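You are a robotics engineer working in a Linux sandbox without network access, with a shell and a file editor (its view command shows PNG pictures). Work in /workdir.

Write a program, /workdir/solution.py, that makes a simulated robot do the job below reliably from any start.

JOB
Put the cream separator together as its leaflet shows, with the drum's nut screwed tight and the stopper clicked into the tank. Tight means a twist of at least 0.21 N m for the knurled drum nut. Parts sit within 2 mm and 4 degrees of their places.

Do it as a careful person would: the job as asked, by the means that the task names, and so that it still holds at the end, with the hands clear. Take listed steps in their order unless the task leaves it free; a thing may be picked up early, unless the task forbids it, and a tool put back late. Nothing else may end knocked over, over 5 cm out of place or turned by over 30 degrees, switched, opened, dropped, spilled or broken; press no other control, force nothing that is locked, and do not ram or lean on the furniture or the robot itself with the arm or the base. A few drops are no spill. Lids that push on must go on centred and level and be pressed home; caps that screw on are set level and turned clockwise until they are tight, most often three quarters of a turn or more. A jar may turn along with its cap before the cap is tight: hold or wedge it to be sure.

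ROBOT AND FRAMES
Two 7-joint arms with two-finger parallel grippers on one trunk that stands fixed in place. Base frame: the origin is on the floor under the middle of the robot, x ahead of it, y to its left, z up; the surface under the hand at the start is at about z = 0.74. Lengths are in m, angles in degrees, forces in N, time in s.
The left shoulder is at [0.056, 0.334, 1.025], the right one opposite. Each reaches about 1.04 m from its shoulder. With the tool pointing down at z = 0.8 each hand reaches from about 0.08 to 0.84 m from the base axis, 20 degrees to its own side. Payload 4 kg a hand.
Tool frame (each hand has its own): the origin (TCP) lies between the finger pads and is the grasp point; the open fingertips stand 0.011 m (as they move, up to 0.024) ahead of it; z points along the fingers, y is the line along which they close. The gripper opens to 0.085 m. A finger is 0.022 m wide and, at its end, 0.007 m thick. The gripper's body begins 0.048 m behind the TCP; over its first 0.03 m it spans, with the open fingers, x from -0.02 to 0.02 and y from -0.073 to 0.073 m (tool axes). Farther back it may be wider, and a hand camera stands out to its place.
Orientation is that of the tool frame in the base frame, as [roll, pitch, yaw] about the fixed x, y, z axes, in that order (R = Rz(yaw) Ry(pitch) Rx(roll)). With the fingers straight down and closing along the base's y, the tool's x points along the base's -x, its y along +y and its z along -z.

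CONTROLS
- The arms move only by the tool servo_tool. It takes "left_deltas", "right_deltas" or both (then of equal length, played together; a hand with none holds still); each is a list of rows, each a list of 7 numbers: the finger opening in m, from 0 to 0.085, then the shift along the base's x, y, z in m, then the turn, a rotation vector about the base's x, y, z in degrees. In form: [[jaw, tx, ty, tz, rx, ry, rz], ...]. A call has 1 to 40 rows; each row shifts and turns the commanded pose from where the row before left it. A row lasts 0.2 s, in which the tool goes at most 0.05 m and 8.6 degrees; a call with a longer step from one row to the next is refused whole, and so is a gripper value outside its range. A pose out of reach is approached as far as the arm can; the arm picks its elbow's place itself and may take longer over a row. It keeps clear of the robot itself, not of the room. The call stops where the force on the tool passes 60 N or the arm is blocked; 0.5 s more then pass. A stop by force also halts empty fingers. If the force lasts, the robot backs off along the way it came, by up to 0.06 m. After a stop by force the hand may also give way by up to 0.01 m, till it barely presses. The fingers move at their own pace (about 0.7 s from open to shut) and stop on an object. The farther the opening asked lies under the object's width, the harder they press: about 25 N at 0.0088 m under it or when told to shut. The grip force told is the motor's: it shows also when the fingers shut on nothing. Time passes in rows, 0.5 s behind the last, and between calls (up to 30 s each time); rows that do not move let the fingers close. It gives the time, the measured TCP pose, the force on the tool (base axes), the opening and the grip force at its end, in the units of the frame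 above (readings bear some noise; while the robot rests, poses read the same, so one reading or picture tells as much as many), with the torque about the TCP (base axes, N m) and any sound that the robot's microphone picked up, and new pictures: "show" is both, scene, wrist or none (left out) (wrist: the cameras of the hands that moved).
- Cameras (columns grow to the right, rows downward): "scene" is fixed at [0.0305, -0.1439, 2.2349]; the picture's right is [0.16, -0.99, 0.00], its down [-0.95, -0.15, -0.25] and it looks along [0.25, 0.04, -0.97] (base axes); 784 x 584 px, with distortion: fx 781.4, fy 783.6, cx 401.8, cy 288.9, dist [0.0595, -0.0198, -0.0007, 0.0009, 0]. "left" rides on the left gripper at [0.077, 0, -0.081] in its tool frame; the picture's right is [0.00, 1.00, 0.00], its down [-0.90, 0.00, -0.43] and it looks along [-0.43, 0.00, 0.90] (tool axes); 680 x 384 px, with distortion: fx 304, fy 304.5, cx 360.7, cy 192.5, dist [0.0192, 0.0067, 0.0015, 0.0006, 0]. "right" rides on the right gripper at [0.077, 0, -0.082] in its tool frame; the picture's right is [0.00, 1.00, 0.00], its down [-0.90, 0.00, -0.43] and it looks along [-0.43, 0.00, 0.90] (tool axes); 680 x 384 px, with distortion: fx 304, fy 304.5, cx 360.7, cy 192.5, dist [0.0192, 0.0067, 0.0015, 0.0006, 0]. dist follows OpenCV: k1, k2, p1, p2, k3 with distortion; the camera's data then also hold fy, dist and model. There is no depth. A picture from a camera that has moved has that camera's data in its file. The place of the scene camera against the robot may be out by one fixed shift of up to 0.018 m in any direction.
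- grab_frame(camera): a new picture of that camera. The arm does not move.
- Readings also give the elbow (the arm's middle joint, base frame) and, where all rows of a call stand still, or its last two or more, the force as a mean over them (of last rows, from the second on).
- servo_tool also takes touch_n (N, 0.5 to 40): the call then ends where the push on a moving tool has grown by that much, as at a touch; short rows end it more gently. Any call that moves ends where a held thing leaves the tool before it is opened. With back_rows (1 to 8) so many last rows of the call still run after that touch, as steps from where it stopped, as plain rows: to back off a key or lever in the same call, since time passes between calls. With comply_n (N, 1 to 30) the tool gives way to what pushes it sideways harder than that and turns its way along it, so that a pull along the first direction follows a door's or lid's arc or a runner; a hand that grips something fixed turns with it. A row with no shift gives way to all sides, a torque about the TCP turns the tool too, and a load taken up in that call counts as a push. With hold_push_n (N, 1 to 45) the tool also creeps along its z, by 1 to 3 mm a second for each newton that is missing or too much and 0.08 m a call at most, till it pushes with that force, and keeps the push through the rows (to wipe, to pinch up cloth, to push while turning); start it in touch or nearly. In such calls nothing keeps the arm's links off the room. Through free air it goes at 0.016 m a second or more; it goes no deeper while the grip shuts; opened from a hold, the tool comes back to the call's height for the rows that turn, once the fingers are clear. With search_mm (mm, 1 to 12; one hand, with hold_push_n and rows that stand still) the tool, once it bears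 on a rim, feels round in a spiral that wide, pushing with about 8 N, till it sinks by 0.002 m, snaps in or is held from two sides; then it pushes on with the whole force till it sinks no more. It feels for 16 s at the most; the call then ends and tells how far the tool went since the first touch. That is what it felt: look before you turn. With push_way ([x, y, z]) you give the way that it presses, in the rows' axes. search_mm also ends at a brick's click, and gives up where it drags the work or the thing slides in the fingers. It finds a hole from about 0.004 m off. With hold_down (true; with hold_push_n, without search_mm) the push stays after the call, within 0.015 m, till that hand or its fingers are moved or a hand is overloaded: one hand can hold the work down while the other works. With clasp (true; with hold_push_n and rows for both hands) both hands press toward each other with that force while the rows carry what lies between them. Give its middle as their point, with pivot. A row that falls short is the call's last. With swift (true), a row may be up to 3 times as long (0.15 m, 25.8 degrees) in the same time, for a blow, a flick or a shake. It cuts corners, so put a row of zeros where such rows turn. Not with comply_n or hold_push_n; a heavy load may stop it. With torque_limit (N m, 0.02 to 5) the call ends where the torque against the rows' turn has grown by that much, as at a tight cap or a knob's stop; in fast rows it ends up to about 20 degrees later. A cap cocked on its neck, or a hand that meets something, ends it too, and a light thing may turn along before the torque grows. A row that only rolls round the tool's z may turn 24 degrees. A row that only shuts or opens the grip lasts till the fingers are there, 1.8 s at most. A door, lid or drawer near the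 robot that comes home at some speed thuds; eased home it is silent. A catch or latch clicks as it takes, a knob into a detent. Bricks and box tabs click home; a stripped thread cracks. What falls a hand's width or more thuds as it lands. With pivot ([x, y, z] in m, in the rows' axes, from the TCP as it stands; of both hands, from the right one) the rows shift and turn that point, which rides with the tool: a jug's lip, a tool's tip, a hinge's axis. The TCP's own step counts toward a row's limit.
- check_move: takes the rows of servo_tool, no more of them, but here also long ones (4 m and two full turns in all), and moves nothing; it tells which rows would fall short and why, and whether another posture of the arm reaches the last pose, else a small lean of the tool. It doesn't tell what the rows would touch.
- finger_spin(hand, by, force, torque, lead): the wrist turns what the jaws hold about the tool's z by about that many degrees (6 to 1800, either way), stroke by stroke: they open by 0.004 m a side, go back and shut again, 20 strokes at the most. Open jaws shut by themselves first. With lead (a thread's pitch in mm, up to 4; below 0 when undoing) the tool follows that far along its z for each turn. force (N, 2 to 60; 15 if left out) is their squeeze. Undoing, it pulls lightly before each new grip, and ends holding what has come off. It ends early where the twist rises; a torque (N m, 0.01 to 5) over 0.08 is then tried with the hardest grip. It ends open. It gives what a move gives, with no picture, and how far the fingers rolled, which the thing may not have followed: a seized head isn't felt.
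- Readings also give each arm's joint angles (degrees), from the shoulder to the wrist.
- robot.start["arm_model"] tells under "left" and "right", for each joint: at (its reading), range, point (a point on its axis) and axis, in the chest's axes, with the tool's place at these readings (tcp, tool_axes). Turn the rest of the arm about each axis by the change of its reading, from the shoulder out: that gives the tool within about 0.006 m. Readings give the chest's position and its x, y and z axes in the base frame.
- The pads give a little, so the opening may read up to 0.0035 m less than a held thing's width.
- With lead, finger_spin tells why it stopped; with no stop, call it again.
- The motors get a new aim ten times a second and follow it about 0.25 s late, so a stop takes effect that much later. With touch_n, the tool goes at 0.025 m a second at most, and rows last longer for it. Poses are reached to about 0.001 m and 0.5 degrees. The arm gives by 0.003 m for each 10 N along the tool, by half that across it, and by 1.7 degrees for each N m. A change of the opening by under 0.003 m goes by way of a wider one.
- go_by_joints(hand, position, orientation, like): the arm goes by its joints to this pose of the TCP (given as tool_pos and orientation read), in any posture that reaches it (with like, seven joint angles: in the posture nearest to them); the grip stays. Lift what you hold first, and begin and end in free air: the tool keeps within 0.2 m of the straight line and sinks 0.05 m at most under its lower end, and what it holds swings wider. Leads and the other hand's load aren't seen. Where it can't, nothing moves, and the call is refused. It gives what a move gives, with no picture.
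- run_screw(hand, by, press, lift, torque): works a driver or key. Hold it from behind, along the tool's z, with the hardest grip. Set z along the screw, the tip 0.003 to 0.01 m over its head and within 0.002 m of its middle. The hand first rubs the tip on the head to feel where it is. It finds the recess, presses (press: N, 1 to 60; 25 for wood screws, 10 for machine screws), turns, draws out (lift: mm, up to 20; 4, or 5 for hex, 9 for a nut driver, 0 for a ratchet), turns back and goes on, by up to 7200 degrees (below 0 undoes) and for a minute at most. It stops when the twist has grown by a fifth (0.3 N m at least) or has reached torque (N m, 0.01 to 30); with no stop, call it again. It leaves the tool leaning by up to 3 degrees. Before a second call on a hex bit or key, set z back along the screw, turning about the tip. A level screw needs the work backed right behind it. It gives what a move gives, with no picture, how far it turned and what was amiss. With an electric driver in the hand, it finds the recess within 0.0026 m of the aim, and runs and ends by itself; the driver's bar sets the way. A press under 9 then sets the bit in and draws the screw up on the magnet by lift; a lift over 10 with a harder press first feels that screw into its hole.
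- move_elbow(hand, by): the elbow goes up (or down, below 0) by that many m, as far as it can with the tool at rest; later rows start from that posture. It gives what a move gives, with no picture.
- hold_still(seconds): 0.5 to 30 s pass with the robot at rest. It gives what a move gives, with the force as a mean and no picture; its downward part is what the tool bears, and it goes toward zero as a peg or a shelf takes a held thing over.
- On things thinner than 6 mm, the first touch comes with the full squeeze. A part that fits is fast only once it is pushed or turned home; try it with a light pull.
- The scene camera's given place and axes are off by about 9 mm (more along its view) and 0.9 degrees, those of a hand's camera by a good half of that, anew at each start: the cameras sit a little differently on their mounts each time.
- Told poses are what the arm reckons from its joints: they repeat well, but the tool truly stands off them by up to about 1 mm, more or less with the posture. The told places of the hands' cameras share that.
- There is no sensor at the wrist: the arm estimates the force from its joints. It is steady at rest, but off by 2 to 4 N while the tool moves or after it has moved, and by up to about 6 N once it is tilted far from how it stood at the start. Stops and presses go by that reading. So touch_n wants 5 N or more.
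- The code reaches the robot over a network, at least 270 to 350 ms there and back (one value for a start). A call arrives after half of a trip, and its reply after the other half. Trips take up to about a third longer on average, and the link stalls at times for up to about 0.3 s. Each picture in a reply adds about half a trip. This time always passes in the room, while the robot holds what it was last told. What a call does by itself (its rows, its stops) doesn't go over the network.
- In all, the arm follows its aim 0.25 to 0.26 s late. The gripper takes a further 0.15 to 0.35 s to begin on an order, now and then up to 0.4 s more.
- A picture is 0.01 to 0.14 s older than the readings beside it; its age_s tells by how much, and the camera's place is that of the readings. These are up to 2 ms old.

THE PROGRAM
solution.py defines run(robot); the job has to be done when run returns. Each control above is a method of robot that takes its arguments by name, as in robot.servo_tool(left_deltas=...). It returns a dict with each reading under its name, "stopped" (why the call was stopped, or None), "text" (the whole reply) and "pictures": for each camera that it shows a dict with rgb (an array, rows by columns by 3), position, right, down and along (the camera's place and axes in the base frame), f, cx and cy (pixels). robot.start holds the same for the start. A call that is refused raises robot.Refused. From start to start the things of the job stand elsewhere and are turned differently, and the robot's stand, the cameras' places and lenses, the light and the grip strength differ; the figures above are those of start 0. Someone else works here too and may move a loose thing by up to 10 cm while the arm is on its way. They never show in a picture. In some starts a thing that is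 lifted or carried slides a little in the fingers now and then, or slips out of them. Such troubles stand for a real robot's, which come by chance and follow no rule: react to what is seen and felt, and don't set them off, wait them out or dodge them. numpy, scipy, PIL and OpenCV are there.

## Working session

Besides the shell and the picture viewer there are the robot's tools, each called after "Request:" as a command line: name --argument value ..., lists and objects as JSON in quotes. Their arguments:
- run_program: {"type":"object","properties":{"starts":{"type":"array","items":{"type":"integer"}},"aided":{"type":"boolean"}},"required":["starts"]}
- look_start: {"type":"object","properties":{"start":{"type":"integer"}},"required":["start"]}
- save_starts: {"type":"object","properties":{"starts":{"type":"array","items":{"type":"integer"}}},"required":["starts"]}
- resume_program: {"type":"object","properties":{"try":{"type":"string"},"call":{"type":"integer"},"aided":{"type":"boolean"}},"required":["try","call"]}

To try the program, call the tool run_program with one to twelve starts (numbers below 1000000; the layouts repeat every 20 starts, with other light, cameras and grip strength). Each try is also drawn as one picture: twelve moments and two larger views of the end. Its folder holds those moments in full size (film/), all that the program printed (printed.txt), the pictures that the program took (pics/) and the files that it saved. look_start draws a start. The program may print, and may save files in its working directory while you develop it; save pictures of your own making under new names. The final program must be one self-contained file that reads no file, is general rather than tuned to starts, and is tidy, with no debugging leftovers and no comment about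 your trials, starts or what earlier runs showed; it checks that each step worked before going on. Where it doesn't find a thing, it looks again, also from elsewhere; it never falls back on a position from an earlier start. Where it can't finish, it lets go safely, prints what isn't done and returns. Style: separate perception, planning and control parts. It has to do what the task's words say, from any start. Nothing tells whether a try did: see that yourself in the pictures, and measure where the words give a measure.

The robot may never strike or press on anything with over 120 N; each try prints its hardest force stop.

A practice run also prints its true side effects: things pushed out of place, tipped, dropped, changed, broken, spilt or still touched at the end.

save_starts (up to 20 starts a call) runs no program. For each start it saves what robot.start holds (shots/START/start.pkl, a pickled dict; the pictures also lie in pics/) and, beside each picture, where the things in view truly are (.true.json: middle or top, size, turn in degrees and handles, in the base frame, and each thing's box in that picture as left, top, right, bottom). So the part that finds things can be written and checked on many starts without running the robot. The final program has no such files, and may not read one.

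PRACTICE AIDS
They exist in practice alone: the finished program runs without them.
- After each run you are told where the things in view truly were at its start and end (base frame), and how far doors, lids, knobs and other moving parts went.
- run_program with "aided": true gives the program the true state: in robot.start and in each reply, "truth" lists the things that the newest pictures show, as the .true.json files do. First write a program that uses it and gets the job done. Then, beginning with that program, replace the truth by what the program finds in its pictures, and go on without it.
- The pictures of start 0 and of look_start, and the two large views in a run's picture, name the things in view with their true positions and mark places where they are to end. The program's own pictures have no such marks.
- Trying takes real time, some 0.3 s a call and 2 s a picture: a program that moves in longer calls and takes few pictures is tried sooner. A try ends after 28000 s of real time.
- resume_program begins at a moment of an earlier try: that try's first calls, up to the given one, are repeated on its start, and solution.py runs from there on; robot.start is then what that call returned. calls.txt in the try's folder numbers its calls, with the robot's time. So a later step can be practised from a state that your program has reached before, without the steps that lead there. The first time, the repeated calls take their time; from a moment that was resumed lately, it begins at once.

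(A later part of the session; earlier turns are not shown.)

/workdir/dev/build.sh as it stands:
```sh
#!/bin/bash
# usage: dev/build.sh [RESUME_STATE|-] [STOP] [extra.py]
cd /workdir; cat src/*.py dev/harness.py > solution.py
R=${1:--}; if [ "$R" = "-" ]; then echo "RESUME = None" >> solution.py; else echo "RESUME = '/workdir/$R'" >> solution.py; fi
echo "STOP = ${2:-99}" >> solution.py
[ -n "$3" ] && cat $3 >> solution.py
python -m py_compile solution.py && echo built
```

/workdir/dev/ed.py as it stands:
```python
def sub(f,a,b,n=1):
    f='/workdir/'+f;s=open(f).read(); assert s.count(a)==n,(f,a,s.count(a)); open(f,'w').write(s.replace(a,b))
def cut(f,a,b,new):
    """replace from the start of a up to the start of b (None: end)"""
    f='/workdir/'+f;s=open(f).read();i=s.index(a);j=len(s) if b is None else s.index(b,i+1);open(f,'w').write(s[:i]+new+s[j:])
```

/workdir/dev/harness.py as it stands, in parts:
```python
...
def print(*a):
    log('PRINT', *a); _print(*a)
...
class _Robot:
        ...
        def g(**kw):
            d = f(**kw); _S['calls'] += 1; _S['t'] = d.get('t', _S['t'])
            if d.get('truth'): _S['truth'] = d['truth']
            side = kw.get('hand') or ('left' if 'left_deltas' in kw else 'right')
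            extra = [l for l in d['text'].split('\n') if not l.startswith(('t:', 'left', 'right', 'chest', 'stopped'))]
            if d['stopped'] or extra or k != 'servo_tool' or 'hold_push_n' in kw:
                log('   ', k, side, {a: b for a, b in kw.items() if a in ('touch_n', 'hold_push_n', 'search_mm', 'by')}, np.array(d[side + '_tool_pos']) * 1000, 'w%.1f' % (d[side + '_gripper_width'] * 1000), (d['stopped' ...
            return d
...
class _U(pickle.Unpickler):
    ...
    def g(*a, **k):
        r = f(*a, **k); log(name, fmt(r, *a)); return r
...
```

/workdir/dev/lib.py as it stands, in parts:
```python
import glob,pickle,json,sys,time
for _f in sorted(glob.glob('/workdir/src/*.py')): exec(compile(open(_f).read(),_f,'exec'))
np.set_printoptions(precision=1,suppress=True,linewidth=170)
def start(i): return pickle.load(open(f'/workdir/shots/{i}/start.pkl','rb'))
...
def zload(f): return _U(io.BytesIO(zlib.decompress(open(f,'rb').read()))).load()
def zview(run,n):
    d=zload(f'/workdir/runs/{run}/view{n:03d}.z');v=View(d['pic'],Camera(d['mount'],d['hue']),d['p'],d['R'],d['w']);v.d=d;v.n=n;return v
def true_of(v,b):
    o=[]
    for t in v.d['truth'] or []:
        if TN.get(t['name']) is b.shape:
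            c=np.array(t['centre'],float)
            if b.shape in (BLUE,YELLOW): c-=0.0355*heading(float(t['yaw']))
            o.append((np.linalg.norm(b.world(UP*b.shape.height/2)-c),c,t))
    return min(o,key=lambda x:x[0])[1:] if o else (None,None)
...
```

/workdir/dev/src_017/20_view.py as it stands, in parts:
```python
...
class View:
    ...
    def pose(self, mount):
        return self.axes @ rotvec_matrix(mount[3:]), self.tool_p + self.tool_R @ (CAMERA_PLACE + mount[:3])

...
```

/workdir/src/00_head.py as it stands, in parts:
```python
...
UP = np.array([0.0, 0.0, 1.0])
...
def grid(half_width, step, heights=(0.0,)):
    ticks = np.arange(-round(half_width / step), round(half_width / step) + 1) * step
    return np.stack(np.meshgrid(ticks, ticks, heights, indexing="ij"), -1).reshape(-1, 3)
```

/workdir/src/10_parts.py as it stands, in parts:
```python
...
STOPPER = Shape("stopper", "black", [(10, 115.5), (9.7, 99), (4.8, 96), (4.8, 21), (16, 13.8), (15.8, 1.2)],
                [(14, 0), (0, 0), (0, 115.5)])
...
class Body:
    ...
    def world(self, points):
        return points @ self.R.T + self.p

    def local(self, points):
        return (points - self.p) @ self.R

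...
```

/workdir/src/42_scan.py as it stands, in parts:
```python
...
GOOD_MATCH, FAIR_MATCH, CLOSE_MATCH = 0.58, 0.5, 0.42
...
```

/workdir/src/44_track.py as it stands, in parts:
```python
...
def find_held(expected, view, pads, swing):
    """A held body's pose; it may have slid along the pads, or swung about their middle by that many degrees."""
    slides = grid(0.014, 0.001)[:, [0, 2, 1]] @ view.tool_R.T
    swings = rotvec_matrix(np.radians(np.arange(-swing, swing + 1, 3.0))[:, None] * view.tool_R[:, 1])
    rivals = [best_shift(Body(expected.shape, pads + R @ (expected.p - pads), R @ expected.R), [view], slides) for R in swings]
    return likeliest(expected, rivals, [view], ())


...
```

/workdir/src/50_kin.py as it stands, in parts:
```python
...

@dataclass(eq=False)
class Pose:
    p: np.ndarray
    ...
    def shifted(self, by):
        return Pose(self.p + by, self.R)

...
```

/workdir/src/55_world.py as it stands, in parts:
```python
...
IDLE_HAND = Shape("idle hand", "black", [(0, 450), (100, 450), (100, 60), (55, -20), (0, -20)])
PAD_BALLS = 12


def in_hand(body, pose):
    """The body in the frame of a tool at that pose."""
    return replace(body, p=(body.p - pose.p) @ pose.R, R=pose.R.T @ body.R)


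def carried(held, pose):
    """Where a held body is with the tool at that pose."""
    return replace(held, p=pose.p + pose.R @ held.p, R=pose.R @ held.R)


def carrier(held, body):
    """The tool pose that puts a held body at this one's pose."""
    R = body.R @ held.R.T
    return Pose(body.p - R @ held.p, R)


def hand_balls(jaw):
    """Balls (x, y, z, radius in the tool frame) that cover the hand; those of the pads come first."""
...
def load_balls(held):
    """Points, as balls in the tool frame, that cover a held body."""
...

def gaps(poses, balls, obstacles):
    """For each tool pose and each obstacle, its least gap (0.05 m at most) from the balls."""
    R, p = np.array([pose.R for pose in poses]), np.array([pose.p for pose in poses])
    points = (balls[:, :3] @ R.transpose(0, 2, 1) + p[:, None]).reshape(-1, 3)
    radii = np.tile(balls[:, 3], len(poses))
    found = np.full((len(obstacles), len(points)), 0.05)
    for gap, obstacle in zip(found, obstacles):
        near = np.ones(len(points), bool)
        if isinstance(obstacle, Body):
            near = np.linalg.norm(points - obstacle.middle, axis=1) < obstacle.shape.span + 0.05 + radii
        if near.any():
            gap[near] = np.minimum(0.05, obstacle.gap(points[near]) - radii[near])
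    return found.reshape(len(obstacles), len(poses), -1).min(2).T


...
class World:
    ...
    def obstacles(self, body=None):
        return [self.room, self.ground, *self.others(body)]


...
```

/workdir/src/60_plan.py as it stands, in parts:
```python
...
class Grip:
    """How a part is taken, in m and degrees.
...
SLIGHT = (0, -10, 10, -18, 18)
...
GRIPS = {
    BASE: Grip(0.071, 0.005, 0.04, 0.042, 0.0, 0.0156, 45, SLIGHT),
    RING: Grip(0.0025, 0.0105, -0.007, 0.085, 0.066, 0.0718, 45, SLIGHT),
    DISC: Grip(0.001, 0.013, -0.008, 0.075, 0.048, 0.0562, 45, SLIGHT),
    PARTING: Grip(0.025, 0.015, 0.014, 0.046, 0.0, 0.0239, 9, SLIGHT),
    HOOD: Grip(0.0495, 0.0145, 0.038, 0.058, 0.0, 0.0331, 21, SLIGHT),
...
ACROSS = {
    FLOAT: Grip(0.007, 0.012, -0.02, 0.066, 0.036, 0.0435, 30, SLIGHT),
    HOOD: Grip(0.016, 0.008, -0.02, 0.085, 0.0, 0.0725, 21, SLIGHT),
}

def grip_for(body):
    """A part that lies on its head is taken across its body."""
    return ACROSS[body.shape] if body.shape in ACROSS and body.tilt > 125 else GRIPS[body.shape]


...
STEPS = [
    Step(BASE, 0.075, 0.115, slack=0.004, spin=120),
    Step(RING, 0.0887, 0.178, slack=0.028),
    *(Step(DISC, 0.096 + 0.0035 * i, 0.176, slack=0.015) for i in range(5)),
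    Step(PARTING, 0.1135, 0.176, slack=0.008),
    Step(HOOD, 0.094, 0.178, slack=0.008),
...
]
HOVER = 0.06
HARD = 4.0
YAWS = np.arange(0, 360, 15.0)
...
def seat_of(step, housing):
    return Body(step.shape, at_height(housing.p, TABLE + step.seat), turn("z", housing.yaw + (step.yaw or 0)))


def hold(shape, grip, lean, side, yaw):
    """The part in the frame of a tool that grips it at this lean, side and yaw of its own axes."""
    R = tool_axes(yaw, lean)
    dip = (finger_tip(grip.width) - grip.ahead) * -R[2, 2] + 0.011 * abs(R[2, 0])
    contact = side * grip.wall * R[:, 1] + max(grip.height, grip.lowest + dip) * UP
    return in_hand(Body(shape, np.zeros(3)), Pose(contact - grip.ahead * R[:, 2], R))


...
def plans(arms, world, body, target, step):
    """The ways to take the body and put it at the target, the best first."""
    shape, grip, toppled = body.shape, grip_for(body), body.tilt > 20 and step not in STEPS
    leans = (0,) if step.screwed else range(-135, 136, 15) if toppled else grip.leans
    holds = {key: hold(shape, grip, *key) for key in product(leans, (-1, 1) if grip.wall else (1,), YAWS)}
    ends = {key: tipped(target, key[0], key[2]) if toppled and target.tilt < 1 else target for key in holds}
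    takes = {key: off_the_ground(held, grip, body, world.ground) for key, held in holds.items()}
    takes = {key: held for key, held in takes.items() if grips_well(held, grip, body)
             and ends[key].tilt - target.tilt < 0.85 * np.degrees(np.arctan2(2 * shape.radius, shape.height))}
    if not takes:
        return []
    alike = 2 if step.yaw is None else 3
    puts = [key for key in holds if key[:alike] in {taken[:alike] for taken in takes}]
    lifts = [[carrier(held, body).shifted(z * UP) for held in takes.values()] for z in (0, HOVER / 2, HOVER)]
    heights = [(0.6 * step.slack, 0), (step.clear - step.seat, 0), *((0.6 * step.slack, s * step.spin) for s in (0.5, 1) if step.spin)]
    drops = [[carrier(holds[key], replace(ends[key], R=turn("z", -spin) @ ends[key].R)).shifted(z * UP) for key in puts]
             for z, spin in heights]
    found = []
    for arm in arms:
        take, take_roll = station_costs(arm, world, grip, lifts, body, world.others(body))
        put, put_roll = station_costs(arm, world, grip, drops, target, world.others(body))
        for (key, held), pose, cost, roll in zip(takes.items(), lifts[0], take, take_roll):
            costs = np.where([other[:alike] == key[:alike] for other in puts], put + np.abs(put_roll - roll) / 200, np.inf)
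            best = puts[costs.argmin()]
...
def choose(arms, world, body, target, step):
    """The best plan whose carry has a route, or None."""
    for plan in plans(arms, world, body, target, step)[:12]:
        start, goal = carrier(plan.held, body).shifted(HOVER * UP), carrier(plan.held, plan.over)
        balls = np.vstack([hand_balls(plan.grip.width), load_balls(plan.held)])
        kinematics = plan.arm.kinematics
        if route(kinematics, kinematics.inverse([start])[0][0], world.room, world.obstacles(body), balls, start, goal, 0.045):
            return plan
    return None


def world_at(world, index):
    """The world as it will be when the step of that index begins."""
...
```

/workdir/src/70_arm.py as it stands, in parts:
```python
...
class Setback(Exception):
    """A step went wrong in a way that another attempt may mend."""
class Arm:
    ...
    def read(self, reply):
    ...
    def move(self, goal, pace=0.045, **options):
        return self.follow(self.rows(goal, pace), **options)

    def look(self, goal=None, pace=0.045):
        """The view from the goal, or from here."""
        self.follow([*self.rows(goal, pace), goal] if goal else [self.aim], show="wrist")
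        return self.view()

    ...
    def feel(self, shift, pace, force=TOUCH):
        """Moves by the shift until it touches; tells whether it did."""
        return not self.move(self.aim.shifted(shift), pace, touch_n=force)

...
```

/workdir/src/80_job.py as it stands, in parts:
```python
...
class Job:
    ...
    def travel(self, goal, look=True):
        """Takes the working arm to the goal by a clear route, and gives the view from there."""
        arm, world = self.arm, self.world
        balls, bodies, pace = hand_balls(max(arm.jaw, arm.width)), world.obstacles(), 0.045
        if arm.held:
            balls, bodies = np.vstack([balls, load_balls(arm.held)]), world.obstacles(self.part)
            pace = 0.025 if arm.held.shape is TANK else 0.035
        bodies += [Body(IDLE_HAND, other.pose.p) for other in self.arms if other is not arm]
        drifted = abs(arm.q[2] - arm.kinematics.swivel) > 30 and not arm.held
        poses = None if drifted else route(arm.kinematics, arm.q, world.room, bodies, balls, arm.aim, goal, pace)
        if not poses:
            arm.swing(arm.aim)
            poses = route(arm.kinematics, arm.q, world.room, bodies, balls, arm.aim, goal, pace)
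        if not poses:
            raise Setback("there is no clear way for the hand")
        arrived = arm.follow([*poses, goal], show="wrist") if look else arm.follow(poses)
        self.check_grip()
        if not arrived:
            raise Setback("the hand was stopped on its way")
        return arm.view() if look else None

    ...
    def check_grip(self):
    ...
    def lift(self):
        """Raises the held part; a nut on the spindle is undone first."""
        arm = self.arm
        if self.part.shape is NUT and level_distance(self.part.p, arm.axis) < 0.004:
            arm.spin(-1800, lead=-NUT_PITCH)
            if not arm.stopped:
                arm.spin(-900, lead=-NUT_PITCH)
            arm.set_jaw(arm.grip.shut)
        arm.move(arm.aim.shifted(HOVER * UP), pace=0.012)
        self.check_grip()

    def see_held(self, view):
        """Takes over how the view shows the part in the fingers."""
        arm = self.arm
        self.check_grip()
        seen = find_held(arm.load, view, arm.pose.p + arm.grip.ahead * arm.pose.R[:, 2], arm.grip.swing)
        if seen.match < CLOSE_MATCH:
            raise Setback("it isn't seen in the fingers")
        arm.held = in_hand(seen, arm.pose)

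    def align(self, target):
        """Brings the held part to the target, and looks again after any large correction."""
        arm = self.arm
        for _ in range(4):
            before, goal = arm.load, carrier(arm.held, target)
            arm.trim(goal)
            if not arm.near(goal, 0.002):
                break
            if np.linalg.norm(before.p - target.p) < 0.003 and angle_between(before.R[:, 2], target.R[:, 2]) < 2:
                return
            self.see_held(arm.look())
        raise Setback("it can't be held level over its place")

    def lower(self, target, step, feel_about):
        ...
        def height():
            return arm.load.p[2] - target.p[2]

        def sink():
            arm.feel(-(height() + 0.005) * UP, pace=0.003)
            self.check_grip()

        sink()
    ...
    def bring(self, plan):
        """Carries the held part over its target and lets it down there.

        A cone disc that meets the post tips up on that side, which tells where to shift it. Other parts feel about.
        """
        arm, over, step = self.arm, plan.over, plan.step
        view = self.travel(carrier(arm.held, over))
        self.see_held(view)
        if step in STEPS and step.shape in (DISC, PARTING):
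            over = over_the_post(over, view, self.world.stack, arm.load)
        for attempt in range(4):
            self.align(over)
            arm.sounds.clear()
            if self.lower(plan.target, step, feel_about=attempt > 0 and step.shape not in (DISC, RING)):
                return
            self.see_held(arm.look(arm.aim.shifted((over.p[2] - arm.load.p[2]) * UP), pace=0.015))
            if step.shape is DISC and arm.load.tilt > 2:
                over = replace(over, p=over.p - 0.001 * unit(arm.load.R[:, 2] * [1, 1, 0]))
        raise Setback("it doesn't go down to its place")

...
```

```bash
cd /workdir; rm -rf dev/src_019; cp -r src dev/src_019; python - <<'E'
exec(open('dev/ed.py').read())
sub('src/44_track.py','''    slides = grid(0.014, 0.001)[:, [0, 2, 1]] @ view.tool_R.T
''','''    slides = grid(0.011, 0.001, np.arange(-0.014, 0.036, 0.001))
    slides = slides[slides[:, 1] == 0] @ view.tool_R.T
''')
sub('src/44_track.py','grid(0.011, 0.001, np.arange(-0.014','grid(0.016, 0.001, np.arange(-0.014')
sub('src/55_world.py','''def gaps(poses''','''def carry_balls(held, jaw):
    """Balls that cover the hand and its load, also if that slides down the pads."""
    load = load_balls(held)
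    return np.vstack([hand_balls(jaw), load, load + [0, 0, SLIDE, 0]])


def gaps(poses''')
sub('src/55_world.py','PAD_BALLS = 12\n','PAD_BALLS = 12\nSLIDE = 0.03\n')
sub('src/60_plan.py','''        start, goal = carrier(plan.held, body).shifted(HOVER * UP), carrier(plan.held, plan.over)
        balls = np.vstack([hand_balls(plan.grip.width), load_balls(plan.held)])
        kinematics = plan.arm.kinematics
''','''        start, goal = carrier(plan.held, body).shifted(HOVER * UP), carrier(plan.held, plan.over).shifted(SLIDE * UP)
        kinematics, balls = plan.arm.kinematics, carry_balls(plan.held, plan.grip.width)
''')
sub('src/60_plan.py','''    heights = [(0.6 * step.slack, 0), (step.clear - step.seat, 0), *((0.6 * step.slack, s * step.spin) for s in (0.5, 1) if step.spin)]
''','''    heights = [(0.6 * step.slack, 0), (step.clear - step.seat, 0), (step.clear - step.seat + SLIDE, 0)]
    heights += [(0.6 * step.slack, share * step.spin) for share in (0.5, 1) if step.spin]
''')
cut('src/60_plan.py','def grip_for(body):','@dataclass(eq=False)\nclass Step','''BY_THE_ROD = Grip(0.04, 0.012, -0.02, 0.034, 0.0, 0.0096, 21, SLIGHT)


def grip_for(body, target):
    """A part that lies on its head is taken across its body, and a stopper that stays lying by its rod."""
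    if body.shape is STOPPER and target.tilt > 20:
        return BY_THE_ROD
    return ACROSS[body.shape] if body.shape in ACROSS and body.tilt > 125 else GRIPS[body.shape]


''')
sub('src/60_plan.py','}\n\n\nBY_THE_ROD','}\nBY_THE_ROD')
sub('src/60_plan.py','body.shape, grip_for(body), body.tilt','body.shape, grip_for(body, target), body.tilt')
sub('src/80_job.py','balls, bodies = np.vstack([balls, load_balls(arm.held)]), world.obstacles(self.part)','balls, bodies = carry_balls(arm.held, arm.width), world.obstacles(self.part)')
sub('src/80_job.py','''        arm.move(arm.aim.shifted(HOVER * UP), pace=0.012)
        self.check_grip()
''','''        self.see_held(arm.look(arm.aim.shifted(HOVER * UP), pace=0.012))
''')
sub('src/80_job.py','''"""Raises the held part; a nut on the spindle is undone first."""''','''"""Raises the held part and looks at it; a nut on the spindle is undone first."""''')
cut('src/80_job.py','    def see_held','    def align','''    def see_held(self, view):
        """Takes over how the view shows the part in the fingers, and checks that they still have a good hold."""
        self.check_grip()
        arm, expected = self.arm, self.arm.load
        pads = arm.pose.p + arm.grip.ahead * arm.pose.R[:, 2]
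        seen = find_held(expected, view, pads, arm.grip.swing)
        if seen.match < CLOSE_MATCH:
            raise Setback("it isn't seen in the fingers")
        arm.held = in_hand(seen, arm.pose)
        if np.linalg.norm(seen.local(pads) - expected.local(pads)) > 0.01:
            raise Setback("it has slid in the fingers")

''')
sub('src/80_job.py','''        view = self.travel(carrier(arm.held, over))
        self.see_held(view)
''','''        self.see_held(self.travel(carrier(arm.held, over).shifted(SLIDE * UP)))
        view = arm.look(carrier(arm.held, over), pace=0.015)
        self.see_held(view)
''')
sub('src/80_job.py','''            arm.feel(-(height() + 0.005) * UP, pace=0.003)
            self.check_grip()
''','''            touched = arm.feel(-(height() + 0.008) * UP, pace=0.003)
            self.check_grip()
            if not touched:
                raise Setback("nothing bears it where it belongs")
''')
E
cat dev/t36.py; cat src/50_kin.py | sed -n 1,111p
```

```text
# offline find_held on logged views
exec(open('/workdir/dev/lib.py').read())
from collections import defaultdict
k,n=int(sys.argv[1]),int(sys.argv[2]);by=defaultdict(list)
for x in sys.argv[3:]: exec(x)
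names=list(SH)[1:][k::n];prev=None
for run,ns,l in logged('01[68]_*','find_held'):
    m=re.search(r'v\d+ ([a-z ]+) \[.*err\[(.*?)\] ttilt(\d+)',l);first=prev!=(run,ns[0]-1);prev=(run,ns[0])
    if not m or m[1] not in names or not first or (run=='018_start75' and ns[0]>46): continue
    v=zview(run,ns[0]);pose=Pose(v.tool_p,v.tool_R);b=carried(v.d['held'],pose);c,t=true_of(v,b);g=GRIPS[b.shape]
    r=find_held(b,v,pose.p+g.ahead*pose.R[:,2],g.swing);H={'cone disc':14,'parting disc':32.5,'sealing ring':4.5,'drum base':88,'drum hood':56.5}.get(m[1],b.shape.height*1000)/2000
    e=(r.world(H*UP)-c)*1000;flat=turn('z',azimuth(pose.R[:,0]))
    by[m[1]].append((e@flat,r.tilt-t['tilt'],r.match,run,ns[0]))
for nm,v in by.items():
    E=np.array([x[0] for x in v]);print(f'{nm:14s} n{len(v):3d}',E.mean(0),E.std(0),'tilt %.1f m%.2f'%(np.abs([x[1] for x in v]).mean(),np.mean([x[2] for x in v])),[f'{x[3][-2:]}:{x[4]}{x[0]}' for x in v if np.hypot(*x[0][:2])>1.7])

# ----------------------------------------------------------------------------------------------
# Planning: the arm
# ----------------------------------------------------------------------------------------------

WRIST_BACK = 0.309


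@dataclass(eq=False)
class Pose:
    p: np.ndarray
    R: np.ndarray

    @property
    def lean(self):
        return angle_between(self.R[:, 2], -UP)

    def shifted(self, by):
        return Pose(self.p + by, self.R)

    def lifted_to(self, z):
        return Pose(at_height(self.p, z), self.R)


def tool_axes(yaw, lean=0.0):
    """The tool pointing down, turned by yaw; a lean swings the wrist to the camera's side."""
    return turn("z", yaw) @ turn("y", -lean) @ DOWN


def split_turn(R):
    """A tool orientation as its yaw and the rotation vector of what lean is left."""
    quaternion = Rotation.from_matrix(R @ DOWN).as_quat()
    yaw = np.degrees(2 * np.arctan2(quaternion[2], quaternion[3]))
    return yaw, Rotation.from_matrix(turn("z", -yaw) @ R @ DOWN).as_rotvec()


class Kinematics:
    """One arm's model; all methods work on many postures at once."""

    def __init__(self, start, side):
        model = start["arm_model"][side]
        chest, axes = np.array(start["chest position"]), np.array(start["chest axes"])
        self.zero = np.array(model["at"])
        self.low, self.high = np.array(model["range"]).T
        self.points = chest + np.array(model["point"]) @ axes
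        self.axes = unit(np.array(model["axis"]) @ axes)
        self.tcp = chest + np.array(model["tcp"]) @ axes
        self.tool = Rotation.from_matrix((np.array(model["tool_axes"]) @ axes).T).as_matrix()
        self.shoulder, self.sense = self.points[1], np.sign(self.axes[0, 2])
        self.swivel = {"left": 0.0, "right": 20.0}[side]

    def forward(self, q):
        """The TCP, the tool's axes, and each joint's point and axis."""
        q = np.atleast_2d(q)
        turns = rotvec_matrix(np.radians(q - self.zero)[:, :, None] * self.axes)
        R, t = np.tile(np.eye(3), (len(q), 1, 1)), np.zeros((len(q), 3))
        points, axes = [], []
        for j in range(7):
            points.append(R @ self.points[j] + t)
            axes.append(R @ self.axes[j])
            R = R @ turns[:, j]
            t = points[-1] - R @ self.points[j]
        return R @ self.tcp + t, R @ self.tool, np.stack(points, 1), np.stack(axes, 1)

    def approach(self, q, p, R, joints, rounds):
        """Moves these joints, as little as may be, toward the poses; gives the angles and their margin."""
        q = np.array(q, float)
        for _ in range(rounds):
            tcp, tool, points, axes = self.forward(q)
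            error = np.hstack([p - tcp, 0.3 * Rotation.from_matrix(R @ tool.transpose(0, 2, 1)).as_rotvec()])
            J = np.concatenate([np.cross(axes, tcp[:, None] - points), 0.3 * axes], 2)[:, joints]
            step = np.linalg.solve(J @ J.transpose(0, 2, 1) + 1e-4 * np.eye(len(joints)), J @ error[:, :, None])[:, :, 0]
            q[:, joints] += np.degrees(step * np.minimum(1, 0.4 / (np.abs(step).max(1, keepdims=True) + 1e-9)))
            q[:, 3] = np.maximum(q[:, 3], 3.0)
        return q, np.abs(error).max(1) < 5e-4

    def margin(self, q):
        return np.minimum(q - self.low, self.high - q).min(-1)

    def inverse(self, poses):
        """Joint angles with the elbow up, and how far they are from their limits (below 0: out of reach)."""
        p, R = np.array([pose.p for pose in poses]), np.array([pose.R for pose in poses])
        q = np.tile([0.0, 30.0, self.swivel, 80.0, 0.0, 70.0, 0.0], (len(p), 1))
        q[:, 0] = self.sense * azimuth(p - WRIST_BACK * R[:, :, 2] - self.shoulder) + self.swivel * 0.7
        q[:, 6] = self.sense * wrap(azimuth(R[:, :, 1]) - azimuth(self.forward(q)[1][:, :, 1]))
        q, reached = self.approach(q, p, R, [0, 1, 3, 4, 5, 6], 14)
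        q[:, 6] = wrap(q[:, 6])
        return q, np.where(reached, self.margin(q), -1.0)

    def follows(self, q, poses, room):
        """Whether the arm, moving its joints least, gets through the poses with its elbow off the walls."""
        q = np.atleast_2d(q)
        for pose in poses:
            q, reached = self.approach(q, pose.p[None], pose.R[None], list(range(7)), 4)
            if not reached[0] or self.margin(q)[0] < 2 or q[0, 3] < 12 or room.gap(self.forward(q)[2][0, 3]) < 0.055:
                return False
        return True

    def sweep(self, q, start, goal):
        """The turn about the vertical from start to goal, the way round that the wrist can go."""
        change = self.inverse([goal])[0][0] - q
        likely = self.sense * (change[0] + change[6] - 0.7 * change[2])
        return likely + wrap(split_turn(goal.R)[0] - split_turn(start.R)[0] - likely)


def between(start, goal, sweep, shares):
    """Poses on the straight way; what the hand holds turns about the vertical only, if it does in all."""
    (yaw, lean), end_lean = split_turn(start.R), split_turn(goal.R)[1]
    return [Pose(start.p + s * (goal.p - start.p),
                 turn("z", yaw + s * sweep) @ rotvec_matrix(lean + s * (end_lean - lean)) @ DOWN) for s in shares]
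```

```bash
cd /workdir; export OMP_NUM_THREADS=1 OPENBLAS_NUM_THREADS=1; python - <<'E'
exec(open('dev/ed.py').read())
cut('src/55_world.py','def carry_balls','def gaps(poses','''def carry_balls(held, jaw, pose):
    """Balls that cover the hand at that pose and its load, also if this slides down in the fingers."""
    load = load_balls(held)
    return np.vstack([hand_balls(jaw), load, load - np.r_[SLIDE * pose.R[2], 0]])


''')
sub('src/60_plan.py','carry_balls(plan.held, plan.grip.width)','carry_balls(plan.held, plan.grip.width, goal)')
sub('src/80_job.py','carry_balls(arm.held, arm.width)','carry_balls(arm.held, arm.width, goal)')
E
cat > dev/t40.py <<'E'
# planner costs over whole job from logged start states
import sys,glob
src=sys.argv[1]
exec(open('/workdir/dev/lib.py').read().replace('/workdir/src/','/workdir/'+src+'/'))
for f in sorted(glob.glob('/workdir/runs/018_start*/state00.z')+glob.glob('/workdir/runs/019_start*/state00.z')):
    job=zload(f)[0];w0=job.world;o=[];t=time.time()
    for i,st in enumerate(STEPS):
        w=world_at(w0,i);b=next(x for x in w.loose if x.shape is st.shape);p=choose(job.arms,w,b,seat_of(st,w.stack[0]),st)
        o.append('%.1f'%p.cost if p else 'X')
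    print(f.split('/')[-2],(w0.stack[0].p[:2]*1000).round(),*o,'%.0fs'%(time.time()-t),flush=True)
E
(python dev/t40.py dev/src_019 > v/a.txt 2>&1 &  python dev/t40.py src > v/b.txt 2>&1; wait); paste -d'\n' v/a.txt v/b.txt
python - <<'E'
exec(open('/workdir/dev/lib.py').read())
for n in (83,84,87):
    v=zview('020_start81',n);pose=Pose(v.tool_p,v.tool_R);b=carried(v.d['held'],pose);g=GRIPS[b.shape];pads=pose.p+g.ahead*pose.R[:,2]
    t=time.time();r=find_held(b,v,pads,g.swing);print(r.middle*1000,true_of(v,b)[0]*1000,r.match,r.tilt,(r.local(pads)-b.local(pads))*1000,time.time()-t)
E
```

```text
018_start68 [634. -40.] 0.9 1.2 1.2 0.8 1.3 1.3 1.2 1.0 1.2 0.7 1.5 1.7 0.8 1.8 0.8 1.8 15s
018_start68 [634. -40.] 0.9 1.2 1.2 0.8 1.3 1.3 1.2 1.1 1.3 0.8 1.5 1.7 0.8 1.8 1.0 1.8 28s
018_start69 [635.  10.] 0.9 0.8 0.9 0.9 0.8 0.8 0.8 0.8 1.1 1.0 1.5 6.2 1.0 1.3 0.9 2.1 15s
018_start69 [635.  10.] 1.0 1.0 1.1 1.0 1.0 1.0 0.9 1.2 1.2 1.4 1.6 X 1.1 1.3 1.3 2.4 30s
018_start70 [484.  11.] 0.7 0.8 2.1 1.6 0.7 1.3 1.1 0.7 0.7 0.9 1.7 1.6 1.4 0.9 0.7 1.7 16s
018_start70 [484.  11.] 0.7 0.8 2.1 1.6 0.7 1.3 1.1 0.7 0.7 0.9 1.7 1.6 1.4 0.9 0.7 2.0 29s
018_start71 [534.  10.] 0.9 0.8 1.6 1.8 0.8 0.8 0.8 0.7 0.9 2.1 1.5 1.0 0.9 0.7 0.7 1.5 18s
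018_start71 [534.  10.] 0.9 0.8 1.6 2.0 0.8 0.8 0.8 0.7 0.9 2.1 1.5 1.0 1.0 0.7 0.8 1.7 24s
018_start72 [484.  11.] 1.0 0.7 1.2 1.6 1.1 1.3 2.0 1.1 0.7 0.8 1.7 1.1 1.0 0.7 0.7 1.5 16s
018_start72 [484.  11.] 1.0 0.7 1.2 1.6 1.1 1.3 2.0 1.1 0.7 0.8 1.7 1.1 1.0 0.7 0.7 1.6 26s
018_start73 [584.  10.] 0.9 0.8 1.1 0.8 1.0 0.8 0.7 0.7 0.8 0.7 0.8 1.8 0.9 0.8 0.7 1.8 14s
018_start73 [584.  10.] 0.9 0.8 1.1 0.8 1.0 0.8 0.7 0.7 0.9 0.8 0.8 1.8 0.9 1.0 0.9 1.9 21s
018_start74 [484.  10.] 0.8 0.8 1.2 1.9 1.4 1.1 0.8 0.7 0.9 0.8 0.9 1.1 1.8 0.7 0.7 1.6 15s
018_start74 [484.  10.] 0.8 0.8 1.2 1.9 1.4 1.1 0.8 0.7 0.9 0.8 0.9 1.1 1.8 0.7 0.7 1.9 24s
018_start75 [534.  10.] 1.1 0.8 1.6 0.8 0.8 1.6 0.8 0.7 0.7 3.0 0.9 1.4 1.2 1.4 0.8 1.6 13s
018_start75 [534.  10.] 1.1 0.8 1.7 0.8 0.8 1.7 0.8 0.7 0.7 3.0 0.9 1.6 1.4 1.4 0.8 1.8 22s
019_start80 [484. -40.] 0.8 0.8 0.8 1.3 1.5 1.2 1.1 0.7 0.7 0.8 1.8 1.0 0.8 0.7 0.7 1.4 11s
019_start80 [484. -40.] 0.8 0.8 0.8 1.3 1.5 1.2 1.1 0.7 0.7 0.8 1.8 1.0 0.8 0.7 0.7 1.7 159s
019_start82 [534. -90.] 0.8 0.8 0.8 0.7 1.5 0.8 0.7 0.7 0.8 0.7 1.8 0.8 0.7 0.9 0.7 4.7 11s
019_start82 [534. -90.] 0.8 0.8 0.8 0.7 1.5 0.8 0.7 0.7 1.0 0.7 1.8 0.8 0.7 1.2 0.7 4.7 30s
019_start84 [484. -39.] 0.7 0.8 1.7 0.7 1.2 1.2 1.2 0.7 0.7 0.7 1.7 1.4 2.1 1.3 0.7 1.9 16s
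019_start84 [484. -39.] 0.7 0.8 1.7 0.7 1.2 1.2 1.2 0.7 0.7 0.7 1.7 1.4 2.1 1.3 0.7 2.0 48s
019_start86 [534.  10.] 0.9 0.8 1.7 1.5 0.8 0.8 0.8 0.7 0.7 0.9 1.5 1.6 0.9 X 0.7 1.5 17s
019_start86 [534.  10.] 0.9 0.8 1.8 1.6 0.8 0.8 0.8 0.7 0.7 0.9 1.5 1.6 1.0 X 0.7 1.7 43s
[ 729.2 -332.1  820.2] [ 729. -332.  821.] 0.7165038174385622 1.756896996284508 [ 0.1 -0.8 26.8] 0.6043117046356201
[ 719.2 -294.7  862. ] [ 719. -295.  862.] 0.6669737109532318 1.8965317400149748 [ 0.2  0.1 26.4] 0.6044330596923828
[ 687.6 -165.7  983.1] [ 687. -166.  985.] 0.5791303124323776 0.8123899167974866 [ 1.1 -0.8 30.2] 0.6089317798614502
```

```bash
cd /workdir; export OMP_NUM_THREADS=1 OPENBLAS_NUM_THREADS=1; (python dev/t39.py stopper 93 5 > v/a.txt 2>&1 &) ; python - <<'E'
exec(open('/workdir/dev/lib.py').read())
_r=route
def route(k,q,room,obs,balls,start,goal,pace):
    t=time.time();r=_r(k,q,room,obs,balls,start,goal,pace)
    if time.time()-t>2 or not r:
        g=gaps([start,goal],balls,obs)
        print('   route',bool(r),'%.1fs'%(time.time()-t),len(balls),start.p*1000,goal.p*1000,[(getattr(getattr(o,'shape',None),'name',type(o).__name__),(x*1000).round(1)) for o,x in zip(obs,g.T) if x.min()<.03],flush=True)
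    return r
for s in (80,84):
    job=zload(f'/workdir/runs/019_start{s}/state00.z')[0];w0=job.world
    for i,st in enumerate(STEPS):
        if i<10: continue
        w=world_at(w0,i);b=next(x for x in w.loose if x.shape is st.shape);print(s,st.shape.name,b.p*1000);p=choose(job.arms,w,b,seat_of(st,w.stack[0]),st)
E
sleep 100; cat v/a.txt
```

```text
80 blue spout [ 315.  -220.2  740.3]
   route True 5.0s 1100 [ 283.1 -169.4  850.3] [541.8 -56.1 998. ] []
80 yellow spout [ 481.9 -207.2  740.2]
   route True 3.6s 1098 [ 540.2 -221.5  846.2] [513.7 -92.5 994. ] [('drum nut', array([50. , 26.3]))]
80 float chamber [ 429.8 -443.   740. ]
80 float [288.1 -55.3 740. ]
80 milk tank [ 714.2 -404.6  740. ]
   route True 3.4s 1010 [ 637.6 -360.4  886. ] [ 398.3  -63.1 1080. ] [('float chamber', array([50., 20.])), ('float', array([50. , 24.8]))]
80 stopper [ 711.8 -151.1  740. ]
   route False 10.3s 438 [ 710.4 -151.8  912.8] [ 482.7  -41.5 1194.8] []
   route False 14.4s 438 [ 710.7 -152.2  912.8] [ 483.1  -41.8 1194.8] []
   route False 16.6s 438 [ 710.3 -151.5  912.8] [ 482.7  -41.5 1194.8] []
   route False 13.4s 438 [ 711.  -152.4  912.8] [ 483.1  -41.8 1194.8] []
   route False 9.2s 438 [ 710.2 -151.1  912.8] [ 482.5  -41.2 1194.8] []
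   route False 8.7s 438 [ 710.4 -150.3  912.8] [ 482.3  -40.4 1194.8] []
   route False 10.1s 438 [ 711.4 -152.6  912.8] [ 483.1  -41.8 1194.8] []
   route False 12.3s 438 [ 710.3 -150.7  912.8] [ 482.3  -40.8 1194.8] []
   route False 8.3s 438 [ 710.7 -150.   912.8] [ 482.3  -40.4 1194.8] []
   route False 4.3s 438 [ 711.  -149.7  912.8] [ 482.3  -40.4 1194.8] []
   route False 10.9s 438 [ 711.8 -152.6  912.8] [ 483.1  -41.8 1194.8] []
   route True 7.4s 438 [ 710.  -152.9  912.4] [ 483.2  -42.9 1194.4] []
84 blue spout [ 364.7 -215.8  739.9]
84 yellow spout [ 720.2 -131.5  740. ]
84 float chamber [ 327.2 -447.6  740. ]
84 float [354.9 -80.3 740. ]
84 milk tank [ 520.5 -444.1  740. ]
84 stopper [ 554.1 -171.5  740. ]
   route True 11.1s 438 [ 553.3 -172.8  912.8] [ 483.2  -40.7 1194.8] [('milk tank', array([24.4, 50. ]))]
68 [ 604. -327.] 184:Al4/63/30/0(45s) 342:Ar2/3/3/93 298:Ar2/3/3/93 10:Ar2/3/3/93(10s) 119:Ar1/3/3/93(12s)
69 [ 607. -435.] 163:Al4/48/45/0(29s) 73:Dr3/38/55/0 101:Ar4/33/60/0(18s) 346:None(13s) 100:Dr3/38/55/0(12s)
70 [358. -43.] 221:Dl3/38/55/0 190:Dl3/38/55/0 231:Dl3/38/55/0 94:Ar3/12/12/93(17s) 184:Dl3/38/55/0
```

```bash
cd /workdir; export OMP_NUM_THREADS=1 OPENBLAS_NUM_THREADS=1; cat v/a.txt; pkill -f t39.py; python - <<'E'
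exec(open('dev/ed.py').read())
sub('src/55_world.py','SLIDE = 0.03\n','')
cut('src/55_world.py','def carry_balls','def gaps(poses','''def carry_balls(held, jaw, pose):
    """Balls that cover the hand at that pose and its load, with room for this to slide down in the fingers."""
    load = load_balls(held)
    return np.vstack([hand_balls(jaw), load, load - np.r_[0.018 * pose.R[2], 0]])


''')
sub('src/60_plan.py','SLIDE','HEADROOM',2)
sub('src/80_job.py','SLIDE','HEADROOM',1)
sub('src/60_plan.py','HOVER = 0.06\n','HOVER, HEADROOM = 0.06, 0.03\n')
E
(python dev/t39.py stopper 93 4 > v/a.txt 2>&1 &) ; python dev/t40.py src; sleep 200; cat v/a.txt
```

```text
68 [ 604. -327.] 184:Al4/63/30/0(45s) 342:Ar2/3/3/93 298:Ar2/3/3/93 10:Ar2/3/3/93(10s) 119:Ar1/3/3/93(12s)
69 [ 607. -435.] 163:Al4/48/45/0(29s) 73:Dr3/38/55/0 101:Ar4/33/60/0(18s) 346:None(13s) 100:Dr3/38/55/0(12s)
70 [358. -43.] 221:Dl3/38/55/0 190:Dl3/38/55/0 231:Dl3/38/55/0 94:Ar3/12/12/93(17s) 184:Dl3/38/55/0
71 [ 693. -202.] 295:Ar2/3/3/93(17s) 69:Ar1/3/3/93(21s) 29:Ar2/3/3/93(13s) 316:Ar2/3/3/93(14s) 3:Ar2/3/3/93(13s)
018_start68 [634. -40.] 0.9 1.2 1.2 0.8 1.3 1.3 1.2 1.1 1.3 0.8 1.5 1.7 0.8 1.8 1.0 1.8 25s
018_start69 [635.  10.] 1.0 1.0 1.1 1.0 1.0 1.0 0.9 1.2 1.2 1.4 1.6 X 1.1 1.3 1.3 2.4 19s
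018_start70 [484.  11.] 0.7 0.8 2.1 1.6 0.7 1.3 1.1 0.7 0.7 0.9 1.7 1.6 1.4 0.9 0.7 2.0 18s
018_start71 [534.  10.] 0.9 0.8 1.6 2.0 0.8 0.8 0.8 0.7 0.9 2.1 1.5 1.0 1.0 0.7 0.8 1.7 21s
018_start72 [484.  11.] 1.0 0.7 1.2 1.6 1.1 1.3 2.0 1.1 0.7 0.8 1.7 1.1 1.0 0.7 0.7 1.6 19s
018_start73 [584.  10.] 0.9 0.8 1.1 0.8 1.0 0.8 0.7 0.7 0.9 0.8 0.8 1.8 0.9 1.0 0.9 1.9 20s
018_start74 [484.  10.] 0.8 0.8 1.2 1.9 1.4 1.1 0.8 0.7 0.9 0.8 0.9 1.1 1.8 0.7 0.7 1.9 19s
018_start75 [534.  10.] 1.1 0.8 1.7 0.8 0.8 1.7 0.8 0.7 0.7 3.0 0.9 1.6 1.4 1.4 0.8 1.8 20s
019_start80 [484. -40.] 0.8 0.8 0.8 1.3 1.5 1.2 1.1 0.7 0.7 0.8 1.8 1.0 0.8 0.7 0.7 1.5 26s
019_start82 [534. -90.] 0.8 0.8 0.8 0.7 1.5 0.8 0.7 0.7 1.0 0.7 1.8 0.8 0.7 1.2 0.7 4.7 18s
019_start84 [484. -39.] 0.7 0.8 1.7 0.7 1.2 1.2 1.2 0.7 0.7 0.7 1.7 1.4 2.1 1.3 0.7 2.0 14s
019_start86 [534.  10.] 0.9 0.8 1.8 1.6 0.8 0.8 0.8 0.7 0.7 0.9 1.5 1.6 1.0 X 0.7 1.7 15s
68 [ 604. -327.] 184:Al4/63/30/0(25s) 342:Ar2/3/3/93 298:Ar2/3/3/93 10:Ar2/3/3/93
69 [ 607. -435.] 119:Dr3/38/55/0 163:Al4/48/45/0(23s) 73:Dr3/38/55/0 101:Ar4/33/60/0(13s)
70 [358. -43.] 346:Ar3/27/27/93(22s) 100:Ar6/18/18/93(19s) 221:Dl3/38/55/0 190:Dl3/38/55/0
71 [ 693. -202.] 231:Ar7/33/60/0 94:Ar1/3/3/93(11s) 184:Ar5/48/45/0(34s) 295:Ar2/3/3/93
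72 [ 634. -399.] 69:Ar5/33/60/0(10s) 29:Ar2/3/3/93(12s) 3:Ar4/12/12/93 54:Ar2/3/3/93
73 [425. -34.] 152:Dr3/38/55/0 242:Ar1/3/3/93(11s) 319:Ar6/33/60/0(13s) 277:Dr3/38/55/0
74 [ 449. -408.] 23:Ar5/33/60/0(10s) 135:Dl3/38/55/0 64:Dl3/68/25/0 94:Dl3/38/55/0
75 [ 513. -317.] 228:Ar1/3/3/93 235:Ar1/3/3/93 228:Ar1/3/3/93 196:Ar1/3/3/93(13s)
32 32
```

```bash
cd /workdir; dev/build.sh
```

```text
built
```

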